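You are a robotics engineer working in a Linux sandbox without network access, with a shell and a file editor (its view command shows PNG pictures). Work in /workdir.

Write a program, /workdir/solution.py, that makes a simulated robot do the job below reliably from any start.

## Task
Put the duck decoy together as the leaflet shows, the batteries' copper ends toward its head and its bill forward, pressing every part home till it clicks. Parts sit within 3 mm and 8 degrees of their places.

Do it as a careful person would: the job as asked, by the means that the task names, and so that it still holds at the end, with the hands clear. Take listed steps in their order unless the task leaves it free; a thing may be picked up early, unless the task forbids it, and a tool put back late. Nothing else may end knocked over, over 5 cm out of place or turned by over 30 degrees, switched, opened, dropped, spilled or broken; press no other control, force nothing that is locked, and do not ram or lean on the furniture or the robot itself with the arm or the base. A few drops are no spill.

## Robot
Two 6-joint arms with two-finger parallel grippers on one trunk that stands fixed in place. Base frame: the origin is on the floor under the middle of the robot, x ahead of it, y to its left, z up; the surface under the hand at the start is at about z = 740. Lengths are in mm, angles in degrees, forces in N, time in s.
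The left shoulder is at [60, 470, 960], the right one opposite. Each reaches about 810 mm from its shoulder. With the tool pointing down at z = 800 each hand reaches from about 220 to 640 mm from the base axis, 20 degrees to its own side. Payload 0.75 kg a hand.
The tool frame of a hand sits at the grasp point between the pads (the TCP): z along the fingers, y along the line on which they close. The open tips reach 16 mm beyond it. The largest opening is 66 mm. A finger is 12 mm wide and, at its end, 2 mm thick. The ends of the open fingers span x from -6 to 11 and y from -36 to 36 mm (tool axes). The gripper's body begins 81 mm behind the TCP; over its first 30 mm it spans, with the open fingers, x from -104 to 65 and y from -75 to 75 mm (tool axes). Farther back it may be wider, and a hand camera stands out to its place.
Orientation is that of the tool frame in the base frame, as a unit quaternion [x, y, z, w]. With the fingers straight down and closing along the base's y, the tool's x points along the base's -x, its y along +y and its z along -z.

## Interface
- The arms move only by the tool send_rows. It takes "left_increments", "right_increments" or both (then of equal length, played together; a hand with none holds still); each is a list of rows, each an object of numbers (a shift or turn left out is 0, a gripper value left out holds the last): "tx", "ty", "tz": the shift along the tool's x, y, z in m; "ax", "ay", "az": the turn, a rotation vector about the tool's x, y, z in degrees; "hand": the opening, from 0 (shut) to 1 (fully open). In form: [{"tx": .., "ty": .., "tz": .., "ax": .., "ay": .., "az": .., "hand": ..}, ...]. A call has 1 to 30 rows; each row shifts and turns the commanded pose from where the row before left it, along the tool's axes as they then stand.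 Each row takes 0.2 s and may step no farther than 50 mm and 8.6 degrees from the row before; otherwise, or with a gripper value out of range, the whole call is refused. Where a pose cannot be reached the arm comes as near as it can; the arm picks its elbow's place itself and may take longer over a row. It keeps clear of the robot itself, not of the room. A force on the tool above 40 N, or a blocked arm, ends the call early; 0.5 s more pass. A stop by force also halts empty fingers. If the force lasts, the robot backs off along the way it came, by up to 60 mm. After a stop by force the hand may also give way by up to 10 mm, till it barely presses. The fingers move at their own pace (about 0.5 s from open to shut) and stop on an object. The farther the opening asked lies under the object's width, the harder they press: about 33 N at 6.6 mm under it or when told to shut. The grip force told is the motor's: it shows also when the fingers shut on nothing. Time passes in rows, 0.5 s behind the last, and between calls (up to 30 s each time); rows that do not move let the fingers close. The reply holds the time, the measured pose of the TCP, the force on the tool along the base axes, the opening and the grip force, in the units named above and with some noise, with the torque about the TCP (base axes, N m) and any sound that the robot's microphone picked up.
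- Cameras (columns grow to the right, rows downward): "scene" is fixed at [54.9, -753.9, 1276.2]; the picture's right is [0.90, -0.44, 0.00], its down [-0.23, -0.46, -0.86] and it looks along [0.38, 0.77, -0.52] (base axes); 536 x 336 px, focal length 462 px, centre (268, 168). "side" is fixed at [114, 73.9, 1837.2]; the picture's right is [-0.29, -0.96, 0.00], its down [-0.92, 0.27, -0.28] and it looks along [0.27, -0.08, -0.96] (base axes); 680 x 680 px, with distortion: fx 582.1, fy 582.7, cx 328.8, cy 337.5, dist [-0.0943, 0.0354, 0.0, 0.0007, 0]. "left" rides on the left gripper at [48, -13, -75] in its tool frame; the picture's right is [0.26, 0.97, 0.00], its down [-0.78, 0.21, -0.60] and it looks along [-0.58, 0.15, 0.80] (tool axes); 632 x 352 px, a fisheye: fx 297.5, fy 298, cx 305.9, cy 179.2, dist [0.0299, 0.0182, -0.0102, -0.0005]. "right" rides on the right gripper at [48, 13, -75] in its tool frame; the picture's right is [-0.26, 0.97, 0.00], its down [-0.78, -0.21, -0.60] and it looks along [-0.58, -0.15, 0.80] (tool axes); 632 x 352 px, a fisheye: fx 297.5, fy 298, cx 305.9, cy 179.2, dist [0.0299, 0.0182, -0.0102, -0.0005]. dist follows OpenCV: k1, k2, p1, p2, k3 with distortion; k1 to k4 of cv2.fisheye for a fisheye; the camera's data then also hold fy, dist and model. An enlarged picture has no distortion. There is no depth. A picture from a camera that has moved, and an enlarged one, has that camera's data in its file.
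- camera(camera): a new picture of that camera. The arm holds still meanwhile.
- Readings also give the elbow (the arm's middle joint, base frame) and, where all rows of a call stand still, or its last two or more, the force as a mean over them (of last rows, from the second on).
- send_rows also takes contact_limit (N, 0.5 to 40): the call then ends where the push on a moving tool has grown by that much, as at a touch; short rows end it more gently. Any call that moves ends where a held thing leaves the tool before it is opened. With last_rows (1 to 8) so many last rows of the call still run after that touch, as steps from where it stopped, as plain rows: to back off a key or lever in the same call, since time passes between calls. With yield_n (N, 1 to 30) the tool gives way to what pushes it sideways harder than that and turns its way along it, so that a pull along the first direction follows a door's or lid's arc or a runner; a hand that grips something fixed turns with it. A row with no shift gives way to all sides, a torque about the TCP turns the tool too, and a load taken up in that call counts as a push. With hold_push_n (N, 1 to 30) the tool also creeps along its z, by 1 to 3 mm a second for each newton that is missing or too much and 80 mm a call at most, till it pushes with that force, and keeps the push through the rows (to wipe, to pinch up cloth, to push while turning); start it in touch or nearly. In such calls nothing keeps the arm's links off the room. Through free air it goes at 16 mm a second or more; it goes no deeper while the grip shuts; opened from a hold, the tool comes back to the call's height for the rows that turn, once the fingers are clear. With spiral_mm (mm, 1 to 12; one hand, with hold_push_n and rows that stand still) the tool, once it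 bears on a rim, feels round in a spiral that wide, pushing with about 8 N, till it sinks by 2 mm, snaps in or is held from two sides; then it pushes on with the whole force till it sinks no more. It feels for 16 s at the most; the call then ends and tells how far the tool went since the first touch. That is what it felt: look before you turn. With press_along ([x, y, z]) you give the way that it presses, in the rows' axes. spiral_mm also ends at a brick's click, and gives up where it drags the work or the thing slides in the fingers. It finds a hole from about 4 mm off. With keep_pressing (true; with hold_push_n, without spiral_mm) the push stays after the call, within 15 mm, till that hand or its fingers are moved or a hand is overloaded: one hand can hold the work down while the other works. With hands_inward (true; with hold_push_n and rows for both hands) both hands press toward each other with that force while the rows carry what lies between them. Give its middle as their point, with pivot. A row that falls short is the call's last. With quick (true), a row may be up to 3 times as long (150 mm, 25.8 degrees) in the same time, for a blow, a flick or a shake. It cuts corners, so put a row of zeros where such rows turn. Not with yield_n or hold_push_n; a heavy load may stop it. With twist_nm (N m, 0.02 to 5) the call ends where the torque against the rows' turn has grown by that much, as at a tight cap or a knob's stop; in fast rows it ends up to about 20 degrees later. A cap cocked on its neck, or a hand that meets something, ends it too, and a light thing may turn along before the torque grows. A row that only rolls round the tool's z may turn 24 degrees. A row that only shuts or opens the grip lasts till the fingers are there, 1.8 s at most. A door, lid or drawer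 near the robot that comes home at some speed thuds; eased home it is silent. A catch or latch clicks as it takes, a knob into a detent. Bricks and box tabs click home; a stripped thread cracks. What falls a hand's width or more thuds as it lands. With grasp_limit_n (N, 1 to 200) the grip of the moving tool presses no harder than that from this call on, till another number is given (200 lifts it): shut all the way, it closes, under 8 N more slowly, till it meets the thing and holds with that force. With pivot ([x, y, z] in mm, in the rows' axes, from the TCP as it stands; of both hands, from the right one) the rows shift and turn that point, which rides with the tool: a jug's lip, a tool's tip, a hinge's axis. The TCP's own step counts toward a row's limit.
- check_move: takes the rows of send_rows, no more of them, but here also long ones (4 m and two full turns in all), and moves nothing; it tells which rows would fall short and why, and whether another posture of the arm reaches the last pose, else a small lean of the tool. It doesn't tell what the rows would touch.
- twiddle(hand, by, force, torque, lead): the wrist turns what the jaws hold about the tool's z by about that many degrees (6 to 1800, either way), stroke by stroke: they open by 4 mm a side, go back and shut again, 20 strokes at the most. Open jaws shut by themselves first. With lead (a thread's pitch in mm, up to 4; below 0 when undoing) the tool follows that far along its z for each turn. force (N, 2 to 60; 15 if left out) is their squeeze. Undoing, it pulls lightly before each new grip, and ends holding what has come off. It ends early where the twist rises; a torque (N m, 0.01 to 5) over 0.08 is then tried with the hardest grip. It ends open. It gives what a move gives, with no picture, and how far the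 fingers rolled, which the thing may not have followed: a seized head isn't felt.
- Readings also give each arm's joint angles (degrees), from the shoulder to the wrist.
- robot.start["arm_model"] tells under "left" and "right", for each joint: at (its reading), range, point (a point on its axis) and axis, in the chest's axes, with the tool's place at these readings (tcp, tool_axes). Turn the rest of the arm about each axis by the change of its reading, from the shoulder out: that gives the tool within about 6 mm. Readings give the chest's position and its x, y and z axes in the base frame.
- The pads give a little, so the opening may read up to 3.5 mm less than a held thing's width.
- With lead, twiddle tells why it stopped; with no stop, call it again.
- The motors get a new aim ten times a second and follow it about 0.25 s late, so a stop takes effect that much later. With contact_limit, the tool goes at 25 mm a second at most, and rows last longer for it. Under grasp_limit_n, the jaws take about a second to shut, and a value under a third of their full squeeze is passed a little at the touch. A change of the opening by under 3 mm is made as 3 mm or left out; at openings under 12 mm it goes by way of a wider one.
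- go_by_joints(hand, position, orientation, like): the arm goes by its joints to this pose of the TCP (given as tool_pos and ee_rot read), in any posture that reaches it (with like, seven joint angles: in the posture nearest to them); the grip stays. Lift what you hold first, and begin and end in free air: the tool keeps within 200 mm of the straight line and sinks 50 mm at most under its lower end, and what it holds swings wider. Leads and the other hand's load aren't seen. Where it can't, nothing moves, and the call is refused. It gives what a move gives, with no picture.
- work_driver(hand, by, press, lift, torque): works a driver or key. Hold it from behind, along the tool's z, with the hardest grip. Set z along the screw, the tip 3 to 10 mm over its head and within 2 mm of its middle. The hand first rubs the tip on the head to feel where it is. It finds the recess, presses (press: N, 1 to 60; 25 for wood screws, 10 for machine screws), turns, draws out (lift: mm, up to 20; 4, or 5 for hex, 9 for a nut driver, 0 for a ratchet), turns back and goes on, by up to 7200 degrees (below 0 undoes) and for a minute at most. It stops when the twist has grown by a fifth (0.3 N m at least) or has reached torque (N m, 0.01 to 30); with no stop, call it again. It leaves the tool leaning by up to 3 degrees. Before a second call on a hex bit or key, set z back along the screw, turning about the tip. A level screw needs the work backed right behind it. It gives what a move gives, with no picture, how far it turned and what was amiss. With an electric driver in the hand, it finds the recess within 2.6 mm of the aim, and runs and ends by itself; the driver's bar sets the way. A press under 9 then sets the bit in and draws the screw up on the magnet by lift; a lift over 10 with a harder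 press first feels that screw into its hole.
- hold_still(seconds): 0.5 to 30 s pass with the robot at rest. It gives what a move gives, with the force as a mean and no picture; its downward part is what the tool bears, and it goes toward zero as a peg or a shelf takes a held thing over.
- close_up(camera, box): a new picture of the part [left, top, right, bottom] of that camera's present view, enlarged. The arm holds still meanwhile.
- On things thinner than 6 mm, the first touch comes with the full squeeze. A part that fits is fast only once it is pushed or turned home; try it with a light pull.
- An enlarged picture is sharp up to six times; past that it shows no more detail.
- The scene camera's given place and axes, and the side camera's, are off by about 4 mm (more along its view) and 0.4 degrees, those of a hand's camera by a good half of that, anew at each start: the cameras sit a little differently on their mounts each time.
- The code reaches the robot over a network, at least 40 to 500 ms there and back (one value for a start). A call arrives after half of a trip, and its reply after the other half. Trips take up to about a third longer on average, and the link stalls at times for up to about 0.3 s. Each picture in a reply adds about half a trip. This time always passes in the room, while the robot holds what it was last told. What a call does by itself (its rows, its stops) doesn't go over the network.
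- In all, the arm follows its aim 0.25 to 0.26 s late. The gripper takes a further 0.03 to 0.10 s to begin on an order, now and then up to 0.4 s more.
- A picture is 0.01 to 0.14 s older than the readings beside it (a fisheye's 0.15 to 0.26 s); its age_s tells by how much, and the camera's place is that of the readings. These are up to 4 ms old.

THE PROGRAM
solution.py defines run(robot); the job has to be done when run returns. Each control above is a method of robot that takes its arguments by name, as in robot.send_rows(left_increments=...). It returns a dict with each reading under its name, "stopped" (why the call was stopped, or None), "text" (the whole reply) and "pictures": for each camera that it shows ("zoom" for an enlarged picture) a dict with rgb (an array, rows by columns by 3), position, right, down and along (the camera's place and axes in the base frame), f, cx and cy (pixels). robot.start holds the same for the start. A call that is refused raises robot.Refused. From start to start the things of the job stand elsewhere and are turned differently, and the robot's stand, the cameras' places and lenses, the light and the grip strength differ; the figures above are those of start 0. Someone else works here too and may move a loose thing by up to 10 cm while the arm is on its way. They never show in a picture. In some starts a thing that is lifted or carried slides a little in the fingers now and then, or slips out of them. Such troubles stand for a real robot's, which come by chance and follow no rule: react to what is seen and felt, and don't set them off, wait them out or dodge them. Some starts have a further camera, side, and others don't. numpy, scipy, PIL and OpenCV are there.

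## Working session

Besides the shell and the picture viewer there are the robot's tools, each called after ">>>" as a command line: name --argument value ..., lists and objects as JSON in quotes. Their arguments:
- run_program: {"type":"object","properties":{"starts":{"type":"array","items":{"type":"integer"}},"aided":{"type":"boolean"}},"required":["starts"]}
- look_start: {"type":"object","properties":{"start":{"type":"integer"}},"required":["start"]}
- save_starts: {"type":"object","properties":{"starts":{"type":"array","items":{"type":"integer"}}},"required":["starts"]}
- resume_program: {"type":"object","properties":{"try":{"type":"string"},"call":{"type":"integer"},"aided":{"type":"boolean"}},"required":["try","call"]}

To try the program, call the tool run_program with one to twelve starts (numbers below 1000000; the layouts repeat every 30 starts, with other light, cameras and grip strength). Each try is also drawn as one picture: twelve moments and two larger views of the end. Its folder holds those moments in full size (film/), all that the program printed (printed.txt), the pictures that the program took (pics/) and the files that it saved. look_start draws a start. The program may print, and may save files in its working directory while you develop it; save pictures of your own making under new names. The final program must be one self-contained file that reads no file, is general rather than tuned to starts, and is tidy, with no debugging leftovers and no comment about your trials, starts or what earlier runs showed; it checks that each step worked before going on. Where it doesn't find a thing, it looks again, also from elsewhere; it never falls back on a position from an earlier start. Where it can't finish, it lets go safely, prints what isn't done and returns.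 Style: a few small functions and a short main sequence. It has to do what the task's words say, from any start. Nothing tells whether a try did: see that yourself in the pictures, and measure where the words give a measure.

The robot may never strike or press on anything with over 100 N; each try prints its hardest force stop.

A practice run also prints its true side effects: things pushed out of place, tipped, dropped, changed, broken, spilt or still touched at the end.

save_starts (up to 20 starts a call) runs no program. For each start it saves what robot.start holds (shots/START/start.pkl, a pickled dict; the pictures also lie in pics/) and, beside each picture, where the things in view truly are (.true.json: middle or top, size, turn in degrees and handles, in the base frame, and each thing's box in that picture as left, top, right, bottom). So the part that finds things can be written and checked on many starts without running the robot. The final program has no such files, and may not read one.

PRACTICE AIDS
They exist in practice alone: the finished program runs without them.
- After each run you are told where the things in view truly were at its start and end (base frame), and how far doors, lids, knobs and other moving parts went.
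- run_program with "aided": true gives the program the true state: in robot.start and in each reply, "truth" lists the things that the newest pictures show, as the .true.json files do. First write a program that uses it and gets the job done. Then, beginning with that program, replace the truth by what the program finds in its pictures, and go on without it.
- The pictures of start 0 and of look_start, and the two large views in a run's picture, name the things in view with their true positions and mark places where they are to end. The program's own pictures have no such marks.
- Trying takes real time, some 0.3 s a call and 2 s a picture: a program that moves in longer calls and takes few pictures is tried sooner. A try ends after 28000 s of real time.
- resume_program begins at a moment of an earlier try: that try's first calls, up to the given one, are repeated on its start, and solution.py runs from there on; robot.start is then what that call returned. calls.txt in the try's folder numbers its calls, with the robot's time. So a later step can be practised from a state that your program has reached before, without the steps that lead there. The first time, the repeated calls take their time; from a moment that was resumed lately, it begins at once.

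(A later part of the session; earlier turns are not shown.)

>>> run_program --starts '[1,2,3,4,7,8,9,15,21,24,28,29]'

```text
start 1: the program ran to its end; ended at 180 s after 61 calls; force stops 0; side effects: none; picture: runs/019_start1/film.png
truly, at the start (base frame, mm): decoy battery middle [378.0, -117.0, 753.0], turned 44.0 degrees; decoy battery middle [670.0, -229.0, 753.0], turned -86.0 degrees; remote receiver middle [372.0, 288.0, 747.0], turned 45.0 degrees; battery hatch middle [512.0, 514.0, 752.0], turned -64.0 degrees; duck head middle [513.0, -221.0, 758.0], turned -58.0 degrees; decoy wing middle [266.0, 390.0, 759.0], turned 0.0 degrees; decoy wing middle [266.0, -100.0, 759.0], turned -180.0 degrees; duck decoy leaflet middle [662.0, 152.0, 873.0], turned -92.0 degrees; yellow fuse middle [313.0, -465.0, 762.0], turned 0.0 degrees; green fuse middle [353.0, -465.0, 762.0], turned 0.0 degrees; brown fuse middle [273.0, -465.0, 762.0], turned 0.0 degrees; orange fuse middle [393.0, -465.0, 762.0], turned 0.0 degrees; red fuse middle [433.0, -465.0, 762.0], turned 0.0 degrees
truly, at the end (base frame, mm): decoy battery middle [378.0, -117.0, 753.0], turned 44.0 degrees; decoy battery middle [670.0, -229.0, 753.0], turned -86.0 degrees; remote receiver middle [372.0, 288.0, 747.0], turned 45.0 degrees; battery hatch middle [512.0, 514.0, 752.0], turned -64.0 degrees; duck head middle [513.0, -221.0, 758.0], turned -58.0 degrees; decoy wing middle [266.0, 390.0, 759.0], turned 0.0 degrees; decoy wing middle [266.0, -100.0, 759.0], turned -180.0 degrees; green fuse middle [353.0, -465.0, 762.0], turned 0.0 degrees; orange fuse middle [393.0, -465.0, 762.0], turned 0.0 degrees; yellow fuse middle [313.0, -465.0, 762.0], turned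 0.0 degrees; red fuse middle [433.0, -465.0, 762.0], turned 0.0 degrees; brown fuse middle [273.0, -465.0, 762.0], turned 0.0 degrees; scrap tray middle [373.0, 783.0, 755.0], turned -90.0 degrees; white fuse middle [473.0, -465.0, 762.0], turned 0.0 degrees; blue fuse middle [513.0, -465.0, 762.0], turned 0.0 degrees
  sight right 0.88 565
  sight right 0.91 558
  sight right 0.92 610
  sight right 0.89 635
  sight right 0.87 554
  sight right 0.79 511
  sight right 0.86 504
  sight left 0.90 553
  sight left 0.94 640
  sight left 0.95 609
  sight left 0.86 612
  sight left 0.92 628
  sight left 0.85 557
  sight left 0.87 532
duck [371.8 144.2 866.4   0.    0.   -0.1] 1.70182964969267 [ 0.8  0.1 -0.4 -2.3  0.5 -1.5 -3.  -0.8  1.5  0.1 -0.1 -0. ] [ 0.9  0.1 -0.1 -2.2 -0.  -0.8  2.6 -0.9 -0.6  0.   0.1  0. ]
STATE cal call 52 time 162.9 real 126
calls 61 real 138 s robot 179.7

start 2: the program crashed; ended at 57 s after 23 calls; force stops 0; side effects: none; picture: runs/019_start2/film.png
truly, at the start (base frame, mm): decoy battery middle [396.0, -138.0, 753.0], turned 115.0 degrees; decoy battery middle [279.0, 31.0, 753.0], turned -111.0 degrees; remote receiver middle [398.0, 250.0, 747.0], turned 11.0 degrees; battery hatch middle [643.0, 450.0, 752.0], turned 13.0 degrees; duck head middle [566.0, -150.0, 765.0], turned -95.0 degrees; decoy wing middle [316.0, 340.0, 759.0], turned 0.0 degrees; decoy wing middle [316.0, -150.0, 759.0], turned 180.0 degrees
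truly, at the end (base frame, mm): decoy battery middle [396.0, -138.0, 753.0], turned 115.0 degrees; decoy battery middle [279.0, 31.0, 753.0], turned -111.0 degrees; remote receiver middle [398.0, 250.0, 747.0], turned 11.0 degrees; battery hatch middle [643.0, 450.0, 752.0], turned 13.0 degrees; duck head middle [566.0, -150.0, 765.0], turned -95.0 degrees; decoy wing middle [316.0, 340.0, 759.0], turned 0.0 degrees; decoy wing middle [316.0, -150.0, 759.0], turned 180.0 degrees; duck decoy leaflet middle [722.0, 109.0, 873.0], turned -91.0 degrees; scrap tray middle [423.0, 733.0, 755.0], turned -90.0 degrees
  sight right 0.30 521
  sight right 0.34 563
  sight right 0.36 582
  sight right 0.61 639
  sight right 0.64 648
  sight right 0.00 0
  sight right 0.00 0
calls 23 real 48 s robot 56.6
Traceback (most recent call last):
  File "solution.py", line 1129, in run
    for arm in b.arms: b.learn_arm(arm)
                       ~~~~~~~~~~~^^^^^
  File "solution.py", line 692, in learn_arm
    raise Trouble(f"the {arm.name} hand's camera does not make out the duck")
<run_path>.Trouble: the right hand's camera does not make out the duck

start 3: the program ran to its end; ended at 133 s after 51 calls; force stops 0; side effects: none; picture: runs/019_start3/film.png
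truly, at the start (base frame, mm): decoy battery middle [492.0, -397.0, 753.0], turned 21.0 degrees; decoy battery middle [476.0, -280.0, 753.0], turned 156.0 degrees; remote receiver middle [489.0, 236.0, 747.0], turned -126.0 degrees; battery hatch middle [539.0, 55.0, 752.0], turned -109.0 degrees; duck head middle [427.0, -489.0, 759.0], turned -78.0 degrees; decoy wing middle [316.0, 140.0, 759.0], turned 0.0 degrees; decoy wing middle [316.0, -350.0, 759.0], turned 180.0 degrees; yellow fuse middle [363.0, -715.0, 762.0], turned 0.0 degrees; brown fuse middle [323.0, -715.0, 762.0], turned 0.0 degrees; green fuse middle [403.0, -715.0, 762.0], turned 0.0 degrees; orange fuse middle [443.0, -715.0, 762.0], turned 0.0 degrees; red fuse middle [483.0, -715.0, 762.0], turned 0.0 degrees; white fuse middle [523.0, -715.0, 762.0], turned 0.0 degrees
truly, at the end (base frame, mm): decoy battery middle [492.0, -397.0, 753.0], turned 21.0 degrees; decoy battery middle [476.0, -280.0, 753.0], turned 156.0 degrees; remote receiver middle [489.0, 236.0, 747.0], turned -126.0 degrees; battery hatch middle [539.0, 55.0, 752.0], turned -109.0 degrees; duck head middle [427.0, -489.0, 759.0], turned -78.0 degrees; decoy wing middle [316.0, 140.0, 759.0], turned 0.0 degrees; decoy wing middle [316.0, -350.0, 759.0], turned 180.0 degrees; green fuse middle [403.0, -715.0, 762.0], turned 0.0 degrees; orange fuse middle [443.0, -715.0, 762.0], turned 0.0 degrees; yellow fuse middle [363.0, -715.0, 762.0], turned 0.0 degrees; red fuse middle [483.0, -715.0, 762.0], turned 0.0 degrees; brown fuse middle [323.0, -715.0, 762.0], turned 0.0 degrees; white fuse middle [523.0, -715.0, 762.0], turned 0.0 degrees; scrap tray middle [423.0, 533.0, 755.0], turned -90.0 degrees; blue fuse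 middle [563.0, -715.0, 762.0], turned 0.0 degrees
  sight right 0.90 529
  sight right 0.89 497
  sight right 0.81 515
  sight right 0.91 552
  sight right 0.96 622
  sight right 0.92 603
  sight right 0.89 570
  sight left 0.89 500
  sight left 0.85 530
  sight left 0.91 604
  sight left 0.87 528
  sight left 0.87 532
  sight left 0.83 554
  sight left 0.84 502
duck [ 422.7 -106.9  866.3    0.     0.     0.1] 10.251190305925206 [ 0.7 -0.  -0.1 -2.2  0.4  0.6 -2.4 -1.  -2.3 -0.  -0.2  0. ] [ 0.2  0.  -0.7  0.1  0.3  1.3 -0.7 -3.2 -0.9 -0.1 -0.1  0. ]
STATE cal call 42 time 115.4 real 91
calls 51 real 103 s robot 133.1

start 4: the program ran to its end; ended at 156 s after 54 calls; force stops 0; side effects: none; picture: runs/019_start4/film.png
truly, at the start (base frame, mm): decoy battery middle [404.0, -386.0, 753.0], turned -72.0 degrees; decoy battery middle [658.0, -395.0, 753.0], turned 173.0 degrees; remote receiver middle [459.0, 99.0, 747.0], turned -11.0 degrees; battery hatch middle [442.0, 298.0, 752.0], turned 59.0 degrees; duck head middle [506.0, -373.0, 756.0], turned 133.0 degrees; decoy wing middle [316.0, 190.0, 759.0], turned 0.0 degrees; decoy wing middle [316.0, -300.0, 759.0], turned 180.0 degrees; scrap tray middle [423.0, 583.0, 755.0], turned -90.0 degrees; brown fuse middle [323.0, -665.0, 762.0], turned 0.0 degrees; yellow fuse middle [363.0, -665.0, 762.0], turned 0.0 degrees; green fuse middle [403.0, -665.0, 762.0], turned 0.0 degrees; orange fuse middle [443.0, -665.0, 762.0], turned 0.0 degrees; chipped propeller middle [688.0, 515.0, 757.0], turned -90.0 degrees; red fuse middle [483.0, -665.0, 762.0], turned 0.0 degrees; white fuse middle [523.0, -665.0, 762.0], turned 0.0 degrees; blue fuse middle [563.0, -665.0, 762.0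], turned 0.0 degrees
truly, at the end (base frame, mm): decoy battery middle [404.0, -386.0, 753.0], turned -72.0 degrees; decoy battery middle [658.0, -395.0, 753.0], turned 173.0 degrees; remote receiver middle [459.0, 99.0, 747.0], turned -11.0 degrees; battery hatch middle [442.0, 298.0, 752.0], turned 59.0 degrees; duck head middle [506.0, -373.0, 756.0], turned 133.0 degrees; decoy wing middle [316.0, 190.0, 759.0], turned 0.0 degrees; decoy wing middle [316.0, -300.0, 759.0], turned 180.0 degrees; scrap tray middle [423.0, 583.0, 755.0], turned -90.0 degrees; yellow fuse middle [363.0, -665.0, 762.0], turned 0.0 degrees; green fuse middle [403.0, -665.0, 762.0], turned 0.0 degrees; brown fuse middle [323.0, -665.0, 762.0], turned 0.0 degrees; orange fuse middle [443.0, -665.0, 762.0], turned 0.0 degrees; red fuse middle [483.0, -665.0, 762.0], turned 0.0 degrees; white fuse middle [523.0, -665.0, 762.0], turned 0.0 degrees; blue fuse middle [563.0, -665.0, 762.0], turned 0.0 degrees
  sight right 0.91 544
  sight right 0.86 589
  sight right 0.88 614
  sight right 0.93 648
  sight right 0.88 629
  sight right 0.80 541
  sight right 0.89 558
  sight left 0.87 515
  sight left 0.91 565
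  sight left 0.88 628
  sight left 0.85 477
  sight left 0.83 506
  sight left 0.89 582
  sight left 0.90 485
duck [421.6 -58.5 865.3   0.    0.   -0.6] 2.558812098955059 [-0.7 -0.1 -0.2  0.7  2.   3.3  2.1  1.  -1.2  0.4 -0.1  0. ] [ 0.2 -0.   0.2  0.9 -0.9 -0.9 -0.4 -1.2  2.  -0.1  0.1  0. ]
STATE cal call 44 time 131.3 real 102
calls 54 real 118 s robot 155.8

start 7: the program ran to its end; ended at 134 s after 50 calls; force stops 0; side effects: none; picture: runs/019_start7/film.png
truly, at the start (base frame, mm): decoy battery middle [352.0, -177.0, 753.0], turned 52.0 degrees; decoy battery middle [597.0, -403.0, 753.0], turned 68.0 degrees; remote receiver middle [397.0, 303.0, 747.0], turned -10.0 degrees; battery hatch middle [411.0, 168.0, 752.0], turned -33.0 degrees; duck head middle [377.0, -336.0, 759.0], turned 21.0 degrees; decoy wing middle [266.0, 240.0, 759.0], turned 0.0 degrees; decoy wing middle [266.0, -250.0, 759.0], turned -180.0 degrees; duck decoy leaflet middle [627.0, 78.0, 873.0], turned -84.0 degrees
truly, at the end (base frame, mm): decoy battery middle [352.0, -177.0, 753.0], turned 52.0 degrees; decoy battery middle [597.0, -403.0, 753.0], turned 68.0 degrees; remote receiver middle [397.0, 303.0, 747.0], turned -10.0 degrees; battery hatch middle [411.0, 168.0, 752.0], turned -33.0 degrees; duck head middle [377.0, -336.0, 759.0], turned 21.0 degrees; decoy wing middle [266.0, 240.0, 759.0], turned 0.0 degrees; decoy wing middle [266.0, -250.0, 759.0], turned -180.0 degrees; scrap tray middle [373.0, 633.0, 755.0], turned -90.0 degrees; orange fuse middle [393.0, -615.0, 762.0], turned 0.0 degrees; green fuse middle [353.0, -615.0, 762.0], turned 0.0 degrees; red fuse middle [433.0, -615.0, 762.0], turned 0.0 degrees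; yellow fuse middle [313.0, -615.0, 762.0], turned 0.0 degrees; white fuse middle [473.0, -615.0, 762.0], turned 0.0 degrees; brown fuse middle [273.0, -615.0, 762.0], turned 0.0 degrees; blue fuse middle [513.0, -615.0, 762.0], turned 0.0 degrees
  sight right 0.87 528
  sight right 0.91 490
  sight right 0.95 537
  sight right 0.91 614
  sight right 0.88 604
  sight right 0.83 563
  sight right 0.84 547
  sight left 0.89 547
  sight left 0.88 521
  sight left 0.91 569
  sight left 0.95 619
  sight left 0.83 553
  sight left 0.85 602
  sight left 0.87 486
duck [366.8  -4.6 865.3   0.    0.    0.3] 1.857157836921541 [ 0.9  0.3 -0.1 -1.9  1.1 -0.7  2.2  0.7  0.7  0.2  0.2 -0. ] [ 1.   0.   0.1 -2.5  1.1  1.6 -1.2 -2.1  0.1 -0.2 -0.2  0. ]
STATE cal call 41 time 115.3 real 99
calls 50 real 113 s robot 133.7

start 8: the program ran to its end; ended at 152 s after 54 calls; force stops 0; side effects: none; picture: runs/019_start8/film.png
truly, at the start (base frame, mm): decoy battery middle [321.0, -146.0, 753.0], turned -23.0 degrees; decoy battery middle [434.0, -357.0, 753.0], turned -53.0 degrees; remote receiver middle [481.0, 183.0, 747.0], turned 179.0 degrees; battery hatch middle [521.0, 309.0, 752.0], turned -11.0 degrees; duck head middle [533.0, 74.0, 759.0], turned -156.0 degrees; decoy wing middle [316.0, 190.0, 759.0], turned 0.0 degrees; decoy wing middle [316.0, -300.0, 759.0], turned 180.0 degrees; duck decoy leaflet middle [727.0, -55.0, 873.0], turned -90.0 degrees
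truly, at the end (base frame, mm): decoy battery middle [321.0, -146.0, 753.0], turned -23.0 degrees; decoy battery middle [434.0, -357.0, 753.0], turned -53.0 degrees; remote receiver middle [481.0, 183.0, 747.0], turned 179.0 degrees; battery hatch middle [521.0, 309.0, 752.0], turned -11.0 degrees; duck head middle [533.0, 74.0, 759.0], turned -156.0 degrees; decoy wing middle [316.0, 190.0, 759.0], turned 0.0 degrees; decoy wing middle [316.0, -300.0, 759.0], turned 180.0 degrees; scrap tray middle [423.0, 583.0, 755.0], turned -90.0 degrees; green fuse middle [403.0, -665.0, 762.0], turned 0.0 degrees; orange fuse middle [443.0, -665.0, 762.0], turned 0.0 degrees; yellow fuse middle [363.0, -665.0, 762.0], turned 0.0 degrees; red fuse middle [483.0, -665.0, 762.0], turned 0.0 degrees; white fuse middle [523.0, -665.0, 762.0], turned 0.0 degrees; blue fuse middle [563.0, -665.0, 762.0], turned 0.0 degrees
  sight right 0.92 534
  sight right 0.88 513
  sight right 0.92 542
  sight right 0.85 626
  sight right 0.93 628
  sight right 0.84 582
  sight right 0.83 563
  sight left 0.89 510
  sight left 0.91 548
  sight left 0.91 642
  sight left 0.84 494
  sight left 0.88 527
  sight left 0.90 579
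  sight left 0.87 514
duck [417.7 -54.1 865.2   0.    0.   -0. ] 2.635072555001157 [ 0.5  0.3 -0.4 -0.9  1.5  2.6  1.3 -0.3  2.3 -0.  -0.2  0. ] [ 1.6  0.3  0.3 -4.4  0.5  0.2  3.9 -1.7 -0.   0.1 -0.1  0. ]
STATE cal call 44 time 127.6 real 100
calls 54 real 117 s robot 151.5

start 9: the program ran to its end; ended at 136 s after 51 calls; force stops 0; side effects: none; picture: runs/019_start9/film.png
truly, at the start (base frame, mm): decoy battery middle [466.0, -182.0, 753.0], turned -156.0 degrees; decoy battery middle [676.0, -298.0, 753.0], turned -57.0 degrees; remote receiver middle [647.0, 351.0, 747.0], turned 177.0 degrees; battery hatch middle [510.0, 268.0, 752.0], turned 4.0 degrees; duck head middle [456.0, -46.0, 759.0], turned -36.0 degrees; decoy wing middle [316.0, 340.0, 759.0], turned 0.0 degrees; decoy wing middle [316.0, -150.0, 759.0], turned -180.0 degrees
truly, at the end (base frame, mm): decoy battery middle [466.0, -182.0, 753.0], turned -156.0 degrees; decoy battery middle [676.0, -298.0, 753.0], turned -57.0 degrees; remote receiver middle [647.0, 351.0, 747.0], turned 177.0 degrees; battery hatch middle [510.0, 268.0, 752.0], turned 4.0 degrees; duck head middle [456.0, -46.0, 759.0], turned -36.0 degrees; decoy wing middle [316.0, 340.0, 759.0], turned 0.0 degrees; decoy wing middle [316.0, -150.0, 759.0], turned -180.0 degrees; scrap tray middle [423.0, 733.0, 755.0], turned -90.0 degrees; yellow fuse middle [363.0, -515.0, 762.0], turned 0.0 degrees; green fuse middle [403.0, -515.0, 762.0], turned 0.0 degrees; brown fuse middle [323.0, -515.0, 762.0], turned 0.0 degrees; orange fuse middle [443.0, -515.0, 762.0], turned 0.0 degrees; red fuse middle [483.0, -515.0, 762.0], turned 0.0 degrees; white fuse middle [523.0, -515.0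, 762.0], turned 0.0 degrees
  sight right 0.46 556
  sight right 0.64 526
  sight right 0.88 552
  sight right 0.65 529
  sight right 0.63 563
  sight right 0.57 564
  sight right 0.83 570
  sight left 0.86 537
  sight left 0.55 528
  sight left 0.70 591
  sight left 0.95 574
  sight left 0.86 633
  sight left 0.86 614
  sight left 0.87 639
duck [415.9  95.2 863.4   0.    0.    0.2] 60.736181572223984 [ 1.5 -0.1  0.2 -0.8 -2.2 -1.5 -8.6 -2.   9.  -0.9 -0.6  0. ] [ 0.5  0.2  0.  -0.9  1.4  4.  -3.2 -0.3  3.   0.5  0.1 -0. ]
STATE cal call 42 time 115.9 real 87
calls 51 real 101 s robot 136.0

start 15: the program ran to its end; ended at 157 s after 51 calls; force stops 0; side effects: none; picture: runs/019_start15/film.png
truly, at the start (base frame, mm): decoy battery middle [445.0, -464.0, 753.0], turned 82.0 degrees; decoy battery middle [690.0, -505.0, 753.0], turned -39.0 degrees; remote receiver middle [534.0, 255.0, 747.0], turned 95.0 degrees; battery hatch middle [455.0, 143.0, 752.0], turned 10.0 degrees; duck head middle [428.0, -318.0, 759.0], turned 72.0 degrees; decoy wing middle [316.0, 90.0, 759.0], turned 0.0 degrees; decoy wing middle [316.0, -400.0, 759.0], turned 180.0 degrees; duck decoy leaflet middle [678.0, -108.0, 873.0], turned -82.0 degrees
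truly, at the end (base frame, mm): decoy battery middle [445.0, -464.0, 753.0], turned 82.0 degrees; decoy battery middle [690.0, -505.0, 753.0], turned -39.0 degrees; remote receiver middle [534.0, 255.0, 747.0], turned 95.0 degrees; battery hatch middle [455.0, 143.0, 752.0], turned 10.0 degrees; duck head middle [428.0, -318.0, 759.0], turned 72.0 degrees; decoy wing middle [316.0, 90.0, 759.0], turned 0.0 degrees; decoy wing middle [316.0, -400.0, 759.0], turned 180.0 degrees; yellow fuse middle [363.0, -765.0, 762.0], turned 0.0 degrees; green fuse middle [403.0, -765.0, 762.0], turned 0.0 degrees; brown fuse middle [323.0, -765.0, 762.0], turned 0.0 degrees; orange fuse middle [443.0, -765.0, 762.0], turned 0.0 degrees; red fuse middle [483.0, -765.0, 762.0], turned 0.0 degrees; scrap tray middle [423.0, 483.0, 755.0], turned -90.0 degrees; white fuse middle [523.0, -765.0, 762.0], turned 0.0 degrees; blue fuse middle [563.0, -765.0, 762.0], turned 0.0 degrees
  sight right 0.48 527
  sight right 0.86 502
  sight right 0.58 566
  sight right 0.95 666
  sight right 0.92 592
  sight right 0.90 587
  sight right 0.93 624
  sight left 0.88 512
  sight left 0.88 536
  sight left 0.88 558
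  sight left 0.90 572
  sight left 0.94 481
  sight left 0.89 540
  sight left 0.89 439
duck [ 415.1 -157.1  866.1    0.     0.    -0.5] 20.47917100337902 [ 0.4  0.3 -0.5 -2.   3.5 -1.3 -1.3  0.3  2.3 -0.1 -0.2 -0. ] [ 0.  -0.   0.3  0.9  0.4 -0.2 -2.   1.4 -1.2  0.   0.2 -0. ]
STATE cal call 42 time 136.9 real 101
calls 51 real 115 s robot 156.5

start 21: the program crashed; ended at 77 s after 29 calls; force stops 0; side effects: none; picture: runs/019_start21/film.png
truly, at the start (base frame, mm): decoy battery middle [517.0, 140.0, 753.0], turned 3.0 degrees; decoy battery middle [541.0, 8.0, 753.0], turned -156.0 degrees; remote receiver middle [532.0, 369.0, 747.0], turned 93.0 degrees; battery hatch middle [549.0, 631.0, 752.0], turned 110.0 degrees; duck head middle [518.0, -150.0, 759.0], turned -135.0 degrees; decoy wing middle [366.0, 490.0, 759.0], turned 0.0 degrees; decoy wing middle [366.0, 0.0, 759.0], turned -180.0 degrees; brown fuse middle [373.0, -365.0, 762.0], turned 0.0 degrees; yellow fuse middle [413.0, -365.0, 762.0], turned 0.0 degrees; green fuse middle [453.0, -365.0, 762.0], turned 0.0 degrees; orange fuse middle [493.0, -365.0, 762.0], turned 0.0 degrees; red fuse middle [533.0, -365.0, 762.0], turned 0.0 degrees
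truly, at the end (base frame, mm): decoy battery middle [517.0, 140.0, 753.0], turned 3.0 degrees; decoy battery middle [541.0, 8.0, 753.0], turned -156.0 degrees; remote receiver middle [532.0, 369.0, 747.0], turned 93.0 degrees; battery hatch middle [549.0, 631.0, 752.0], turned 110.0 degrees; duck head middle [518.0, -150.0, 759.0], turned -135.0 degrees; decoy wing middle [366.0, 490.0, 759.0], turned 0.0 degrees; decoy wing middle [366.0, 0.0, 759.0], turned -180.0 degrees; duck decoy leaflet middle [773.0, 155.0, 873.0], turned -89.0 degrees
  sight right 0.35 484
  sight right 0.29 543
  sight right 0.34 533
  sight right 0.32 481
  sight right 0.34 569
  sight right 0.41 529
  sight right 0.37 535
calls 29 real 66 s robot 77.0
Traceback (most recent call last):
  File "solution.py", line 1129, in run
    for arm in b.arms: b.learn_arm(arm)
                       ~~~~~~~~~~~^^^^^
  File "solution.py", line 692, in learn_arm
    raise Trouble(f"the {arm.name} hand's camera does not make out the duck")
<run_path>.Trouble: the right hand's camera does not make out the duck

start 24: the program crashed; ended at 59 s after 23 calls; force stops 0; side effects: none; picture: runs/019_start24/film.png
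truly, at the start (base frame, mm): decoy battery middle [612.0, -112.0, 753.0], turned -60.0 degrees; decoy battery middle [478.0, -223.0, 753.0], turned 47.0 degrees; remote receiver middle [394.0, 397.0, 747.0], turned -91.0 degrees; battery hatch middle [490.0, 283.0, 752.0], turned -155.0 degrees; duck head middle [684.0, -238.0, 759.0], turned -177.0 degrees; decoy wing middle [316.0, 340.0, 759.0], turned 0.0 degrees; decoy wing middle [316.0, -150.0, 759.0], turned -180.0 degrees; duck decoy leaflet middle [727.0, 95.0, 873.0], turned -90.0 degrees; brown fuse middle [323.0, -515.0, 762.0], turned 0.0 degrees; yellow fuse middle [363.0, -515.0, 762.0], turned 0.0 degrees; green fuse middle [403.0, -515.0, 762.0], turned 0.0 degrees
truly, at the end (base frame, mm): decoy battery middle [612.0, -112.0, 753.0], turned -60.0 degrees; decoy battery middle [478.0, -223.0, 753.0], turned 47.0 degrees; remote receiver middle [394.0, 397.0, 747.0], turned -91.0 degrees; battery hatch middle [490.0, 283.0, 752.0], turned -155.0 degrees; duck head middle [684.0, -238.0, 759.0], turned -177.0 degrees; decoy wing middle [316.0, 340.0, 759.0], turned 0.0 degrees; decoy wing middle [316.0, -150.0, 759.0], turned -180.0 degrees; duck decoy leaflet middle [727.0, 95.0, 873.0], turned -90.0 degrees; scrap tray middle [423.0, 733.0, 755.0], turned -90.0 degrees
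  sight right 0.30 475
  sight right 0.31 560
  sight right 0.41 552
  sight right 0.35 578
  sight right 0.44 625
  sight right 0.37 592
  sight right 0.33 518
calls 23 real 51 s robot 58.9
Traceback (most recent call last):
  File "solution.py", line 1129, in run
    for arm in b.arms: b.learn_arm(arm)
                       ~~~~~~~~~~~^^^^^
  File "solution.py", line 692, in learn_arm
    raise Trouble(f"the {arm.name} hand's camera does not make out the duck")
<run_path>.Trouble: the right hand's camera does not make out the duck

start 28: the program ran to its end; ended at 165 s after 56 calls; force stops 0; side effects: none; picture: runs/019_start28/film.png
truly, at the start (base frame, mm): decoy battery middle [477.0, -49.0, 753.0], turned 89.0 degrees; decoy battery middle [621.0, 10.0, 753.0], turned 132.0 degrees; remote receiver middle [565.0, 272.0, 747.0], turned 76.0 degrees; battery hatch middle [459.0, 574.0, 752.0], turned 35.0 degrees; duck head middle [439.0, 39.0, 759.0], turned 177.0 degrees; decoy wing middle [316.0, 440.0, 759.0], turned 0.0 degrees; decoy wing middle [316.0, -50.0, 759.0], turned 180.0 degrees; duck decoy leaflet middle [710.0, 293.0, 873.0], turned -89.0 degrees; yellow fuse middle [363.0, -415.0, 762.0], turned 0.0 degrees; brown fuse middle [323.0, -415.0, 762.0], turned 0.0 degrees; green fuse middle [403.0, -415.0, 762.0], turned 0.0 degrees; orange fuse middle [443.0, -415.0, 762.0], turned 0.0 degrees
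truly, at the end (base frame, mm): decoy battery middle [477.0, -49.0, 753.0], turned 89.0 degrees; decoy battery middle [621.0, 10.0, 753.0], turned 132.0 degrees; remote receiver middle [565.0, 272.0, 747.0], turned 76.0 degrees; battery hatch middle [459.0, 574.0, 752.0], turned 35.0 degrees; duck head middle [439.0, 39.0, 759.0], turned 177.0 degrees; decoy wing middle [316.0, 440.0, 759.0], turned 0.0 degrees; decoy wing middle [316.0, -50.0, 759.0], turned 180.0 degrees; green fuse middle [403.0, -415.0, 762.0], turned 0.0 degrees; yellow fuse middle [363.0, -415.0, 762.0], turned 0.0 degrees; orange fuse middle [443.0, -415.0, 762.0], turned 0.0 degrees; brown fuse middle [323.0, -415.0, 762.0], turned 0.0 degrees; red fuse middle [483.0, -415.0, 762.0], turned 0.0 degrees; white fuse middle [523.0, -415.0, 762.0], turned 0.0 degrees; blue fuse middle [563.0, -415.0, 762.0], turned 0.0 degrees; scrap tray middle [423.0, 833.0, 755.0], turned -90.0 degrees
  sight right 0.88 530
  sight right 0.91 573
  sight right 0.90 531
  sight right 0.92 598
  sight right 0.90 593
  sight right 0.92 515
  sight right 0.88 588
  sight left 0.85 537
  sight left 0.86 525
  sight left 0.90 538
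  sight left 0.91 659
  sight left 0.87 623
  sight left 0.93 567
  sight left 0.92 534
duck [424.4 197.  865.6   0.    0.    0.1] 4.832423600750815 [ 0.3  0.1 -0.1 -0.3 -1.3  0.6  0.2  0.2  1.1 -0.1  0.2  0. ] [-0.1 -0.   0.2 -0.4 -0.8  0.   2.1  3.3  0.7 -0.2  0.1 -0. ]
STATE cal call 46 time 141.7 real 108
calls 56 real 122 s robot 164.4

start 29: the program ran to its end; ended at 114 s after 47 calls; force stops 0; side effects: none; picture: runs/019_start29/film.png
truly, at the start (base frame, mm): decoy battery middle [395.0, -127.0, 753.0], turned 167.0 degrees; decoy battery middle [576.0, -238.0, 753.0], turned 179.0 degrees; remote receiver middle [354.0, 429.0, 747.0], turned 48.0 degrees; battery hatch middle [449.0, 196.0, 752.0], turned -14.0 degrees; duck head middle [489.0, -273.0, 767.0], turned -158.0 degrees; decoy wing middle [266.0, 290.0, 759.0], turned 0.0 degrees; decoy wing middle [266.0, -200.0, 759.0], turned -180.0 degrees; yellow fuse middle [313.0, -565.0, 762.0], turned 0.0 degrees; green fuse middle [353.0, -565.0, 762.0], turned 0.0 degrees; brown fuse middle [273.0, -565.0, 762.0], turned 0.0 degrees; orange fuse middle [393.0, -565.0, 762.0], turned 0.0 degrees; fuse block lid middle [500.0, -770.0, 767.0], turned -90.0 degrees; red fuse middle [433.0, -565.0, 762.0], turned 0.0 degrees; white fuse middle [473.0, -565.0, 762.0], turned 0.0 degrees; blue fuse middle [513.0, -565.0, 762.0], turned 0.0 degrees; duck decoy leaflet middle [668.0, 17.0, 873.0], turned -90.0 degrees
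truly, at the end (base frame, mm): decoy battery middle [395.0, -127.0, 753.0], turned 167.0 degrees; decoy battery middle [576.0, -238.0, 753.0], turned 179.0 degrees; remote receiver middle [354.0, 429.0, 747.0], turned 48.0 degrees; battery hatch middle [449.0, 196.0, 752.0], turned -14.0 degrees; duck head middle [489.0, -273.0, 767.0], turned -158.0 degrees; decoy wing middle [266.0, 290.0, 759.0], turned 0.0 degrees; decoy wing middle [266.0, -200.0, 759.0], turned -180.0 degrees; scrap tray middle [373.0, 683.0, 755.0], turned -90.0 degrees; orange fuse middle [393.0, -565.0, 762.0], turned 0.0 degrees; green fuse middle [353.0, -565.0, 762.0], turned 0.0 degrees; red fuse middle [433.0, -565.0, 762.0], turned 0.0 degrees; yellow fuse middle [313.0, -565.0, 762.0], turned 0.0 degrees; white fuse middle [473.0, -565.0, 762.0], turned 0.0 degrees; brown fuse middle [273.0, -565.0, 762.0], turned 0.0 degrees; blue fuse middle [513.0, -565.0, 762.0], turned 0.0 degrees
  sight right 0.63 563
  sight right 0.89 549
  sight right 0.86 576
  sight right 0.96 598
  sight right 0.90 589
  sight right 0.85 536
  sight right 0.87 576
  sight left 0.86 503
  sight left 0.71 514
  sight left 0.90 595
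  sight left 0.94 660
  sight left 0.88 498
  sight left 0.82 522
  sight left 0.92 479
duck [370.6  43.6 864.4   0.    0.   -0.5] 9.009655051891682 [-1.8  0.2 -0.7  2.8  3.9 -0.6 -0.3 -0.5  1.1  0.2  0.  -0. ] [ 0.7  0.1  0.2 -1.  -0.5  4.3 -0.9 -2.  -0.8 -0.  -0.1  0. ]
STATE cal call 38 time 98.1 real 89
calls 47 real 101 s robot 114.0
```

```bash
cd /workdir; for d in runs/019*; do echo $d; grep -v sight $d/printed.txt | tail -4; grep sight $d/printed.txt | awk '{printf "%s ", $3}'; echo; done
```

```text
runs/019_start1
duck [371.8 144.2 866.4   0.    0.   -0.1] 1.70182964969267 [ 0.8  0.1 -0.4 -2.3  0.5 -1.5 -3.  -0.8  1.5  0.1 -0.1 -0. ] [ 0.9  0.1 -0.1 -2.2 -0.  -0.8  2.6 -0.9 -0.6  0.   0.1  0. ]
STATE cal call 52 time 162.9 real 126
calls 61 real 138 s robot 179.7
0.88 0.91 0.92 0.89 0.87 0.79 0.86 0.90 0.94 0.95 0.86 0.92 0.85 0.87 
runs/019_start15
duck [ 415.1 -157.1  866.1    0.     0.    -0.5] 20.47917100337902 [ 0.4  0.3 -0.5 -2.   3.5 -1.3 -1.3  0.3  2.3 -0.1 -0.2 -0. ] [ 0.  -0.   0.3  0.9  0.4 -0.2 -2.   1.4 -1.2  0.   0.2 -0. ]
STATE cal call 42 time 136.9 real 101
calls 51 real 115 s robot 156.5
0.48 0.86 0.58 0.95 0.92 0.90 0.93 0.88 0.88 0.88 0.90 0.94 0.89 0.89 
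runs/019_start2
                       ~~~~~~~~~~~^^^^^
  File "solution.py", line 692, in learn_arm
    raise Trouble(f"the {arm.name} hand's camera does not make out the duck")
<run_path>.Trouble: the right hand's camera does not make out the duck
0.30 0.34 0.36 0.61 0.64 0.00 0.00 
runs/019_start21
                       ~~~~~~~~~~~^^^^^
  File "solution.py", line 692, in learn_arm
    raise Trouble(f"the {arm.name} hand's camera does not make out the duck")
<run_path>.Trouble: the right hand's camera does not make out the duck
0.35 0.29 0.34 0.32 0.34 0.41 0.37 
runs/019_start24
                       ~~~~~~~~~~~^^^^^
  File "solution.py", line 692, in learn_arm
    raise Trouble(f"the {arm.name} hand's camera does not make out the duck")
<run_path>.Trouble: the right hand's camera does not make out the duck
0.30 0.31 0.41 0.35 0.44 0.37 0.33 
runs/019_start28
duck [424.4 197.  865.6   0.    0.    0.1] 4.832423600750815 [ 0.3  0.1 -0.1 -0.3 -1.3  0.6  0.2  0.2  1.1 -0.1  0.2  0. ] [-0.1 -0.   0.2 -0.4 -0.8  0.   2.1  3.3  0.7 -0.2  0.1 -0. ]
STATE cal call 46 time 141.7 real 108
calls 56 real 122 s robot 164.4
0.88 0.91 0.90 0.92 0.90 0.92 0.88 0.85 0.86 0.90 0.91 0.87 0.93 0.92 
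runs/019_start29
duck [370.6  43.6 864.4   0.    0.   -0.5] 9.009655051891682 [-1.8  0.2 -0.7  2.8  3.9 -0.6 -0.3 -0.5  1.1  0.2  0.  -0. ] [ 0.7  0.1  0.2 -1.  -0.5  4.3 -0.9 -2.  -0.8 -0.  -0.1  0. ]
STATE cal call 38 time 98.1 real 89
calls 47 real 101 s robot 114.0
0.63 0.89 0.86 0.96 0.90 0.85 0.87 0.86 0.71 0.90 0.94 0.88 0.82 0.92 
runs/019_start3
duck [ 422.7 -106.9  866.3    0.     0.     0.1] 10.251190305925206 [ 0.7 -0.  -0.1 -2.2  0.4  0.6 -2.4 -1.  -2.3 -0.  -0.2  0. ] [ 0.2  0.  -0.7  0.1  0.3  1.3 -0.7 -3.2 -0.9 -0.1 -0.1  0. ]
STATE cal call 42 time 115.4 real 91
calls 51 real 103 s robot 133.1
0.90 0.89 0.81 0.91 0.96 0.92 0.89 0.89 0.85 0.91 0.87 0.87 0.83 0.84 
runs/019_start4
duck [421.6 -58.5 865.3   0.    0.   -0.6] 2.558812098955059 [-0.7 -0.1 -0.2  0.7  2.   3.3  2.1  1.  -1.2  0.4 -0.1  0. ] [ 0.2 -0.   0.2  0.9 -0.9 -0.9 -0.4 -1.2  2.  -0.1  0.1  0. ]
STATE cal call 44 time 131.3 real 102
calls 54 real 118 s robot 155.8
0.91 0.86 0.88 0.93 0.88 0.80 0.89 0.87 0.91 0.88 0.85 0.83 0.89 0.90 
runs/019_start7
duck [366.8  -4.6 865.3   0.    0.    0.3] 1.857157836921541 [ 0.9  0.3 -0.1 -1.9  1.1 -0.7  2.2  0.7  0.7  0.2  0.2 -0. ] [ 1.   0.   0.1 -2.5  1.1  1.6 -1.2 -2.1  0.1 -0.2 -0.2  0. ]
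STATE cal call 41 time 115.3 real 99
calls 50 real 113 s robot 133.7
0.87 0.91 0.95 0.91 0.88 0.83 0.84 0.89 0.88 0.91 0.95 0.83 0.85 0.87 
runs/019_start8
duck [417.7 -54.1 865.2   0.    0.   -0. ] 2.635072555001157 [ 0.5  0.3 -0.4 -0.9  1.5  2.6  1.3 -0.3  2.3 -0.  -0.2  0. ] [ 1.6  0.3  0.3 -4.4  0.5  0.2  3.9 -1.7 -0.   0.1 -0.1  0. ]
STATE cal call 44 time 127.6 real 100
calls 54 real 117 s robot 151.5
0.92 0.88 0.92 0.85 0.93 0.84 0.83 0.89 0.91 0.91 0.84 0.88 0.90 0.87 
runs/019_start9
duck [415.9  95.2 863.4   0.    0.    0.2] 60.736181572223984 [ 1.5 -0.1  0.2 -0.8 -2.2 -1.5 -8.6 -2.   9.  -0.9 -0.6  0. ] [ 0.5  0.2  0.  -0.9  1.4  4.  -3.2 -0.3  3.   0.5  0.1 -0. ]
STATE cal call 42 time 115.9 real 87
calls 51 real 101 s robot 136.0
0.46 0.64 0.88 0.65 0.63 0.57 0.83 0.86 0.55 0.70 0.95 0.86 0.86 0.87 
```

```bash
cd /workdir; ls; ls src w; wc -l src/*.py; cat src/build.sh
```

```text
pics
runs
shots
solution.py
src
start0
w
src:
a_geometry.py
b_vision.py
build.sh
c_models.py
d_arm.py
dev.py
e_bench.py
f_parts.py
g_plan.py
h_find.py
i_handle.py
x1.py
x2.py
x3.py
xlib.py

w:
a.png
b.png
ba.py
ba1.pkl
base0.py
cam0.py
core.py
duckm.py
duckp.pkl
dv.py
f12.png
f2.png
f4.png
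f7.png
fing.py
grid.py
headp.pkl
kin0.py
kin1.py
l1.txt
l2.txt
lay.py
lib0.py
mont.py
plot.py
rec.pkl
rect.py
ref2.py
refine.py
scene0.png
scene12.png
scene24.png
side0.png
side12.png
side18.png
side24.png
side6.png
st1.py
t1.pkl
t1.py
t10.py
t11.py
t12.py
t2.pkl
t2.py
t3.pkl
t3.py
t4.py
t5.py
t6.py
t7.py
t8.py
t9.py
vis0.py
why.py
  155 src/a_geometry.py
  122 src/b_vision.py
   97 src/c_models.py
  166 src/d_arm.py
   50 src/dev.py
  152 src/e_bench.py
   64 src/f_parts.py
   84 src/g_plan.py
   75 src/h_find.py
  159 src/i_handle.py
   25 src/x1.py
   11 src/x2.py
   12 src/x3.py
   73 src/xlib.py
 1245 total
#!/bin/bash
cd /workdir/src
cat [a-i]_*.py > ../w/core.py
cat ../w/core.py dev.py $@ > ../solution.py
python3 -c "import sys;sys.path.insert(0,'/workdir');import solution"
```

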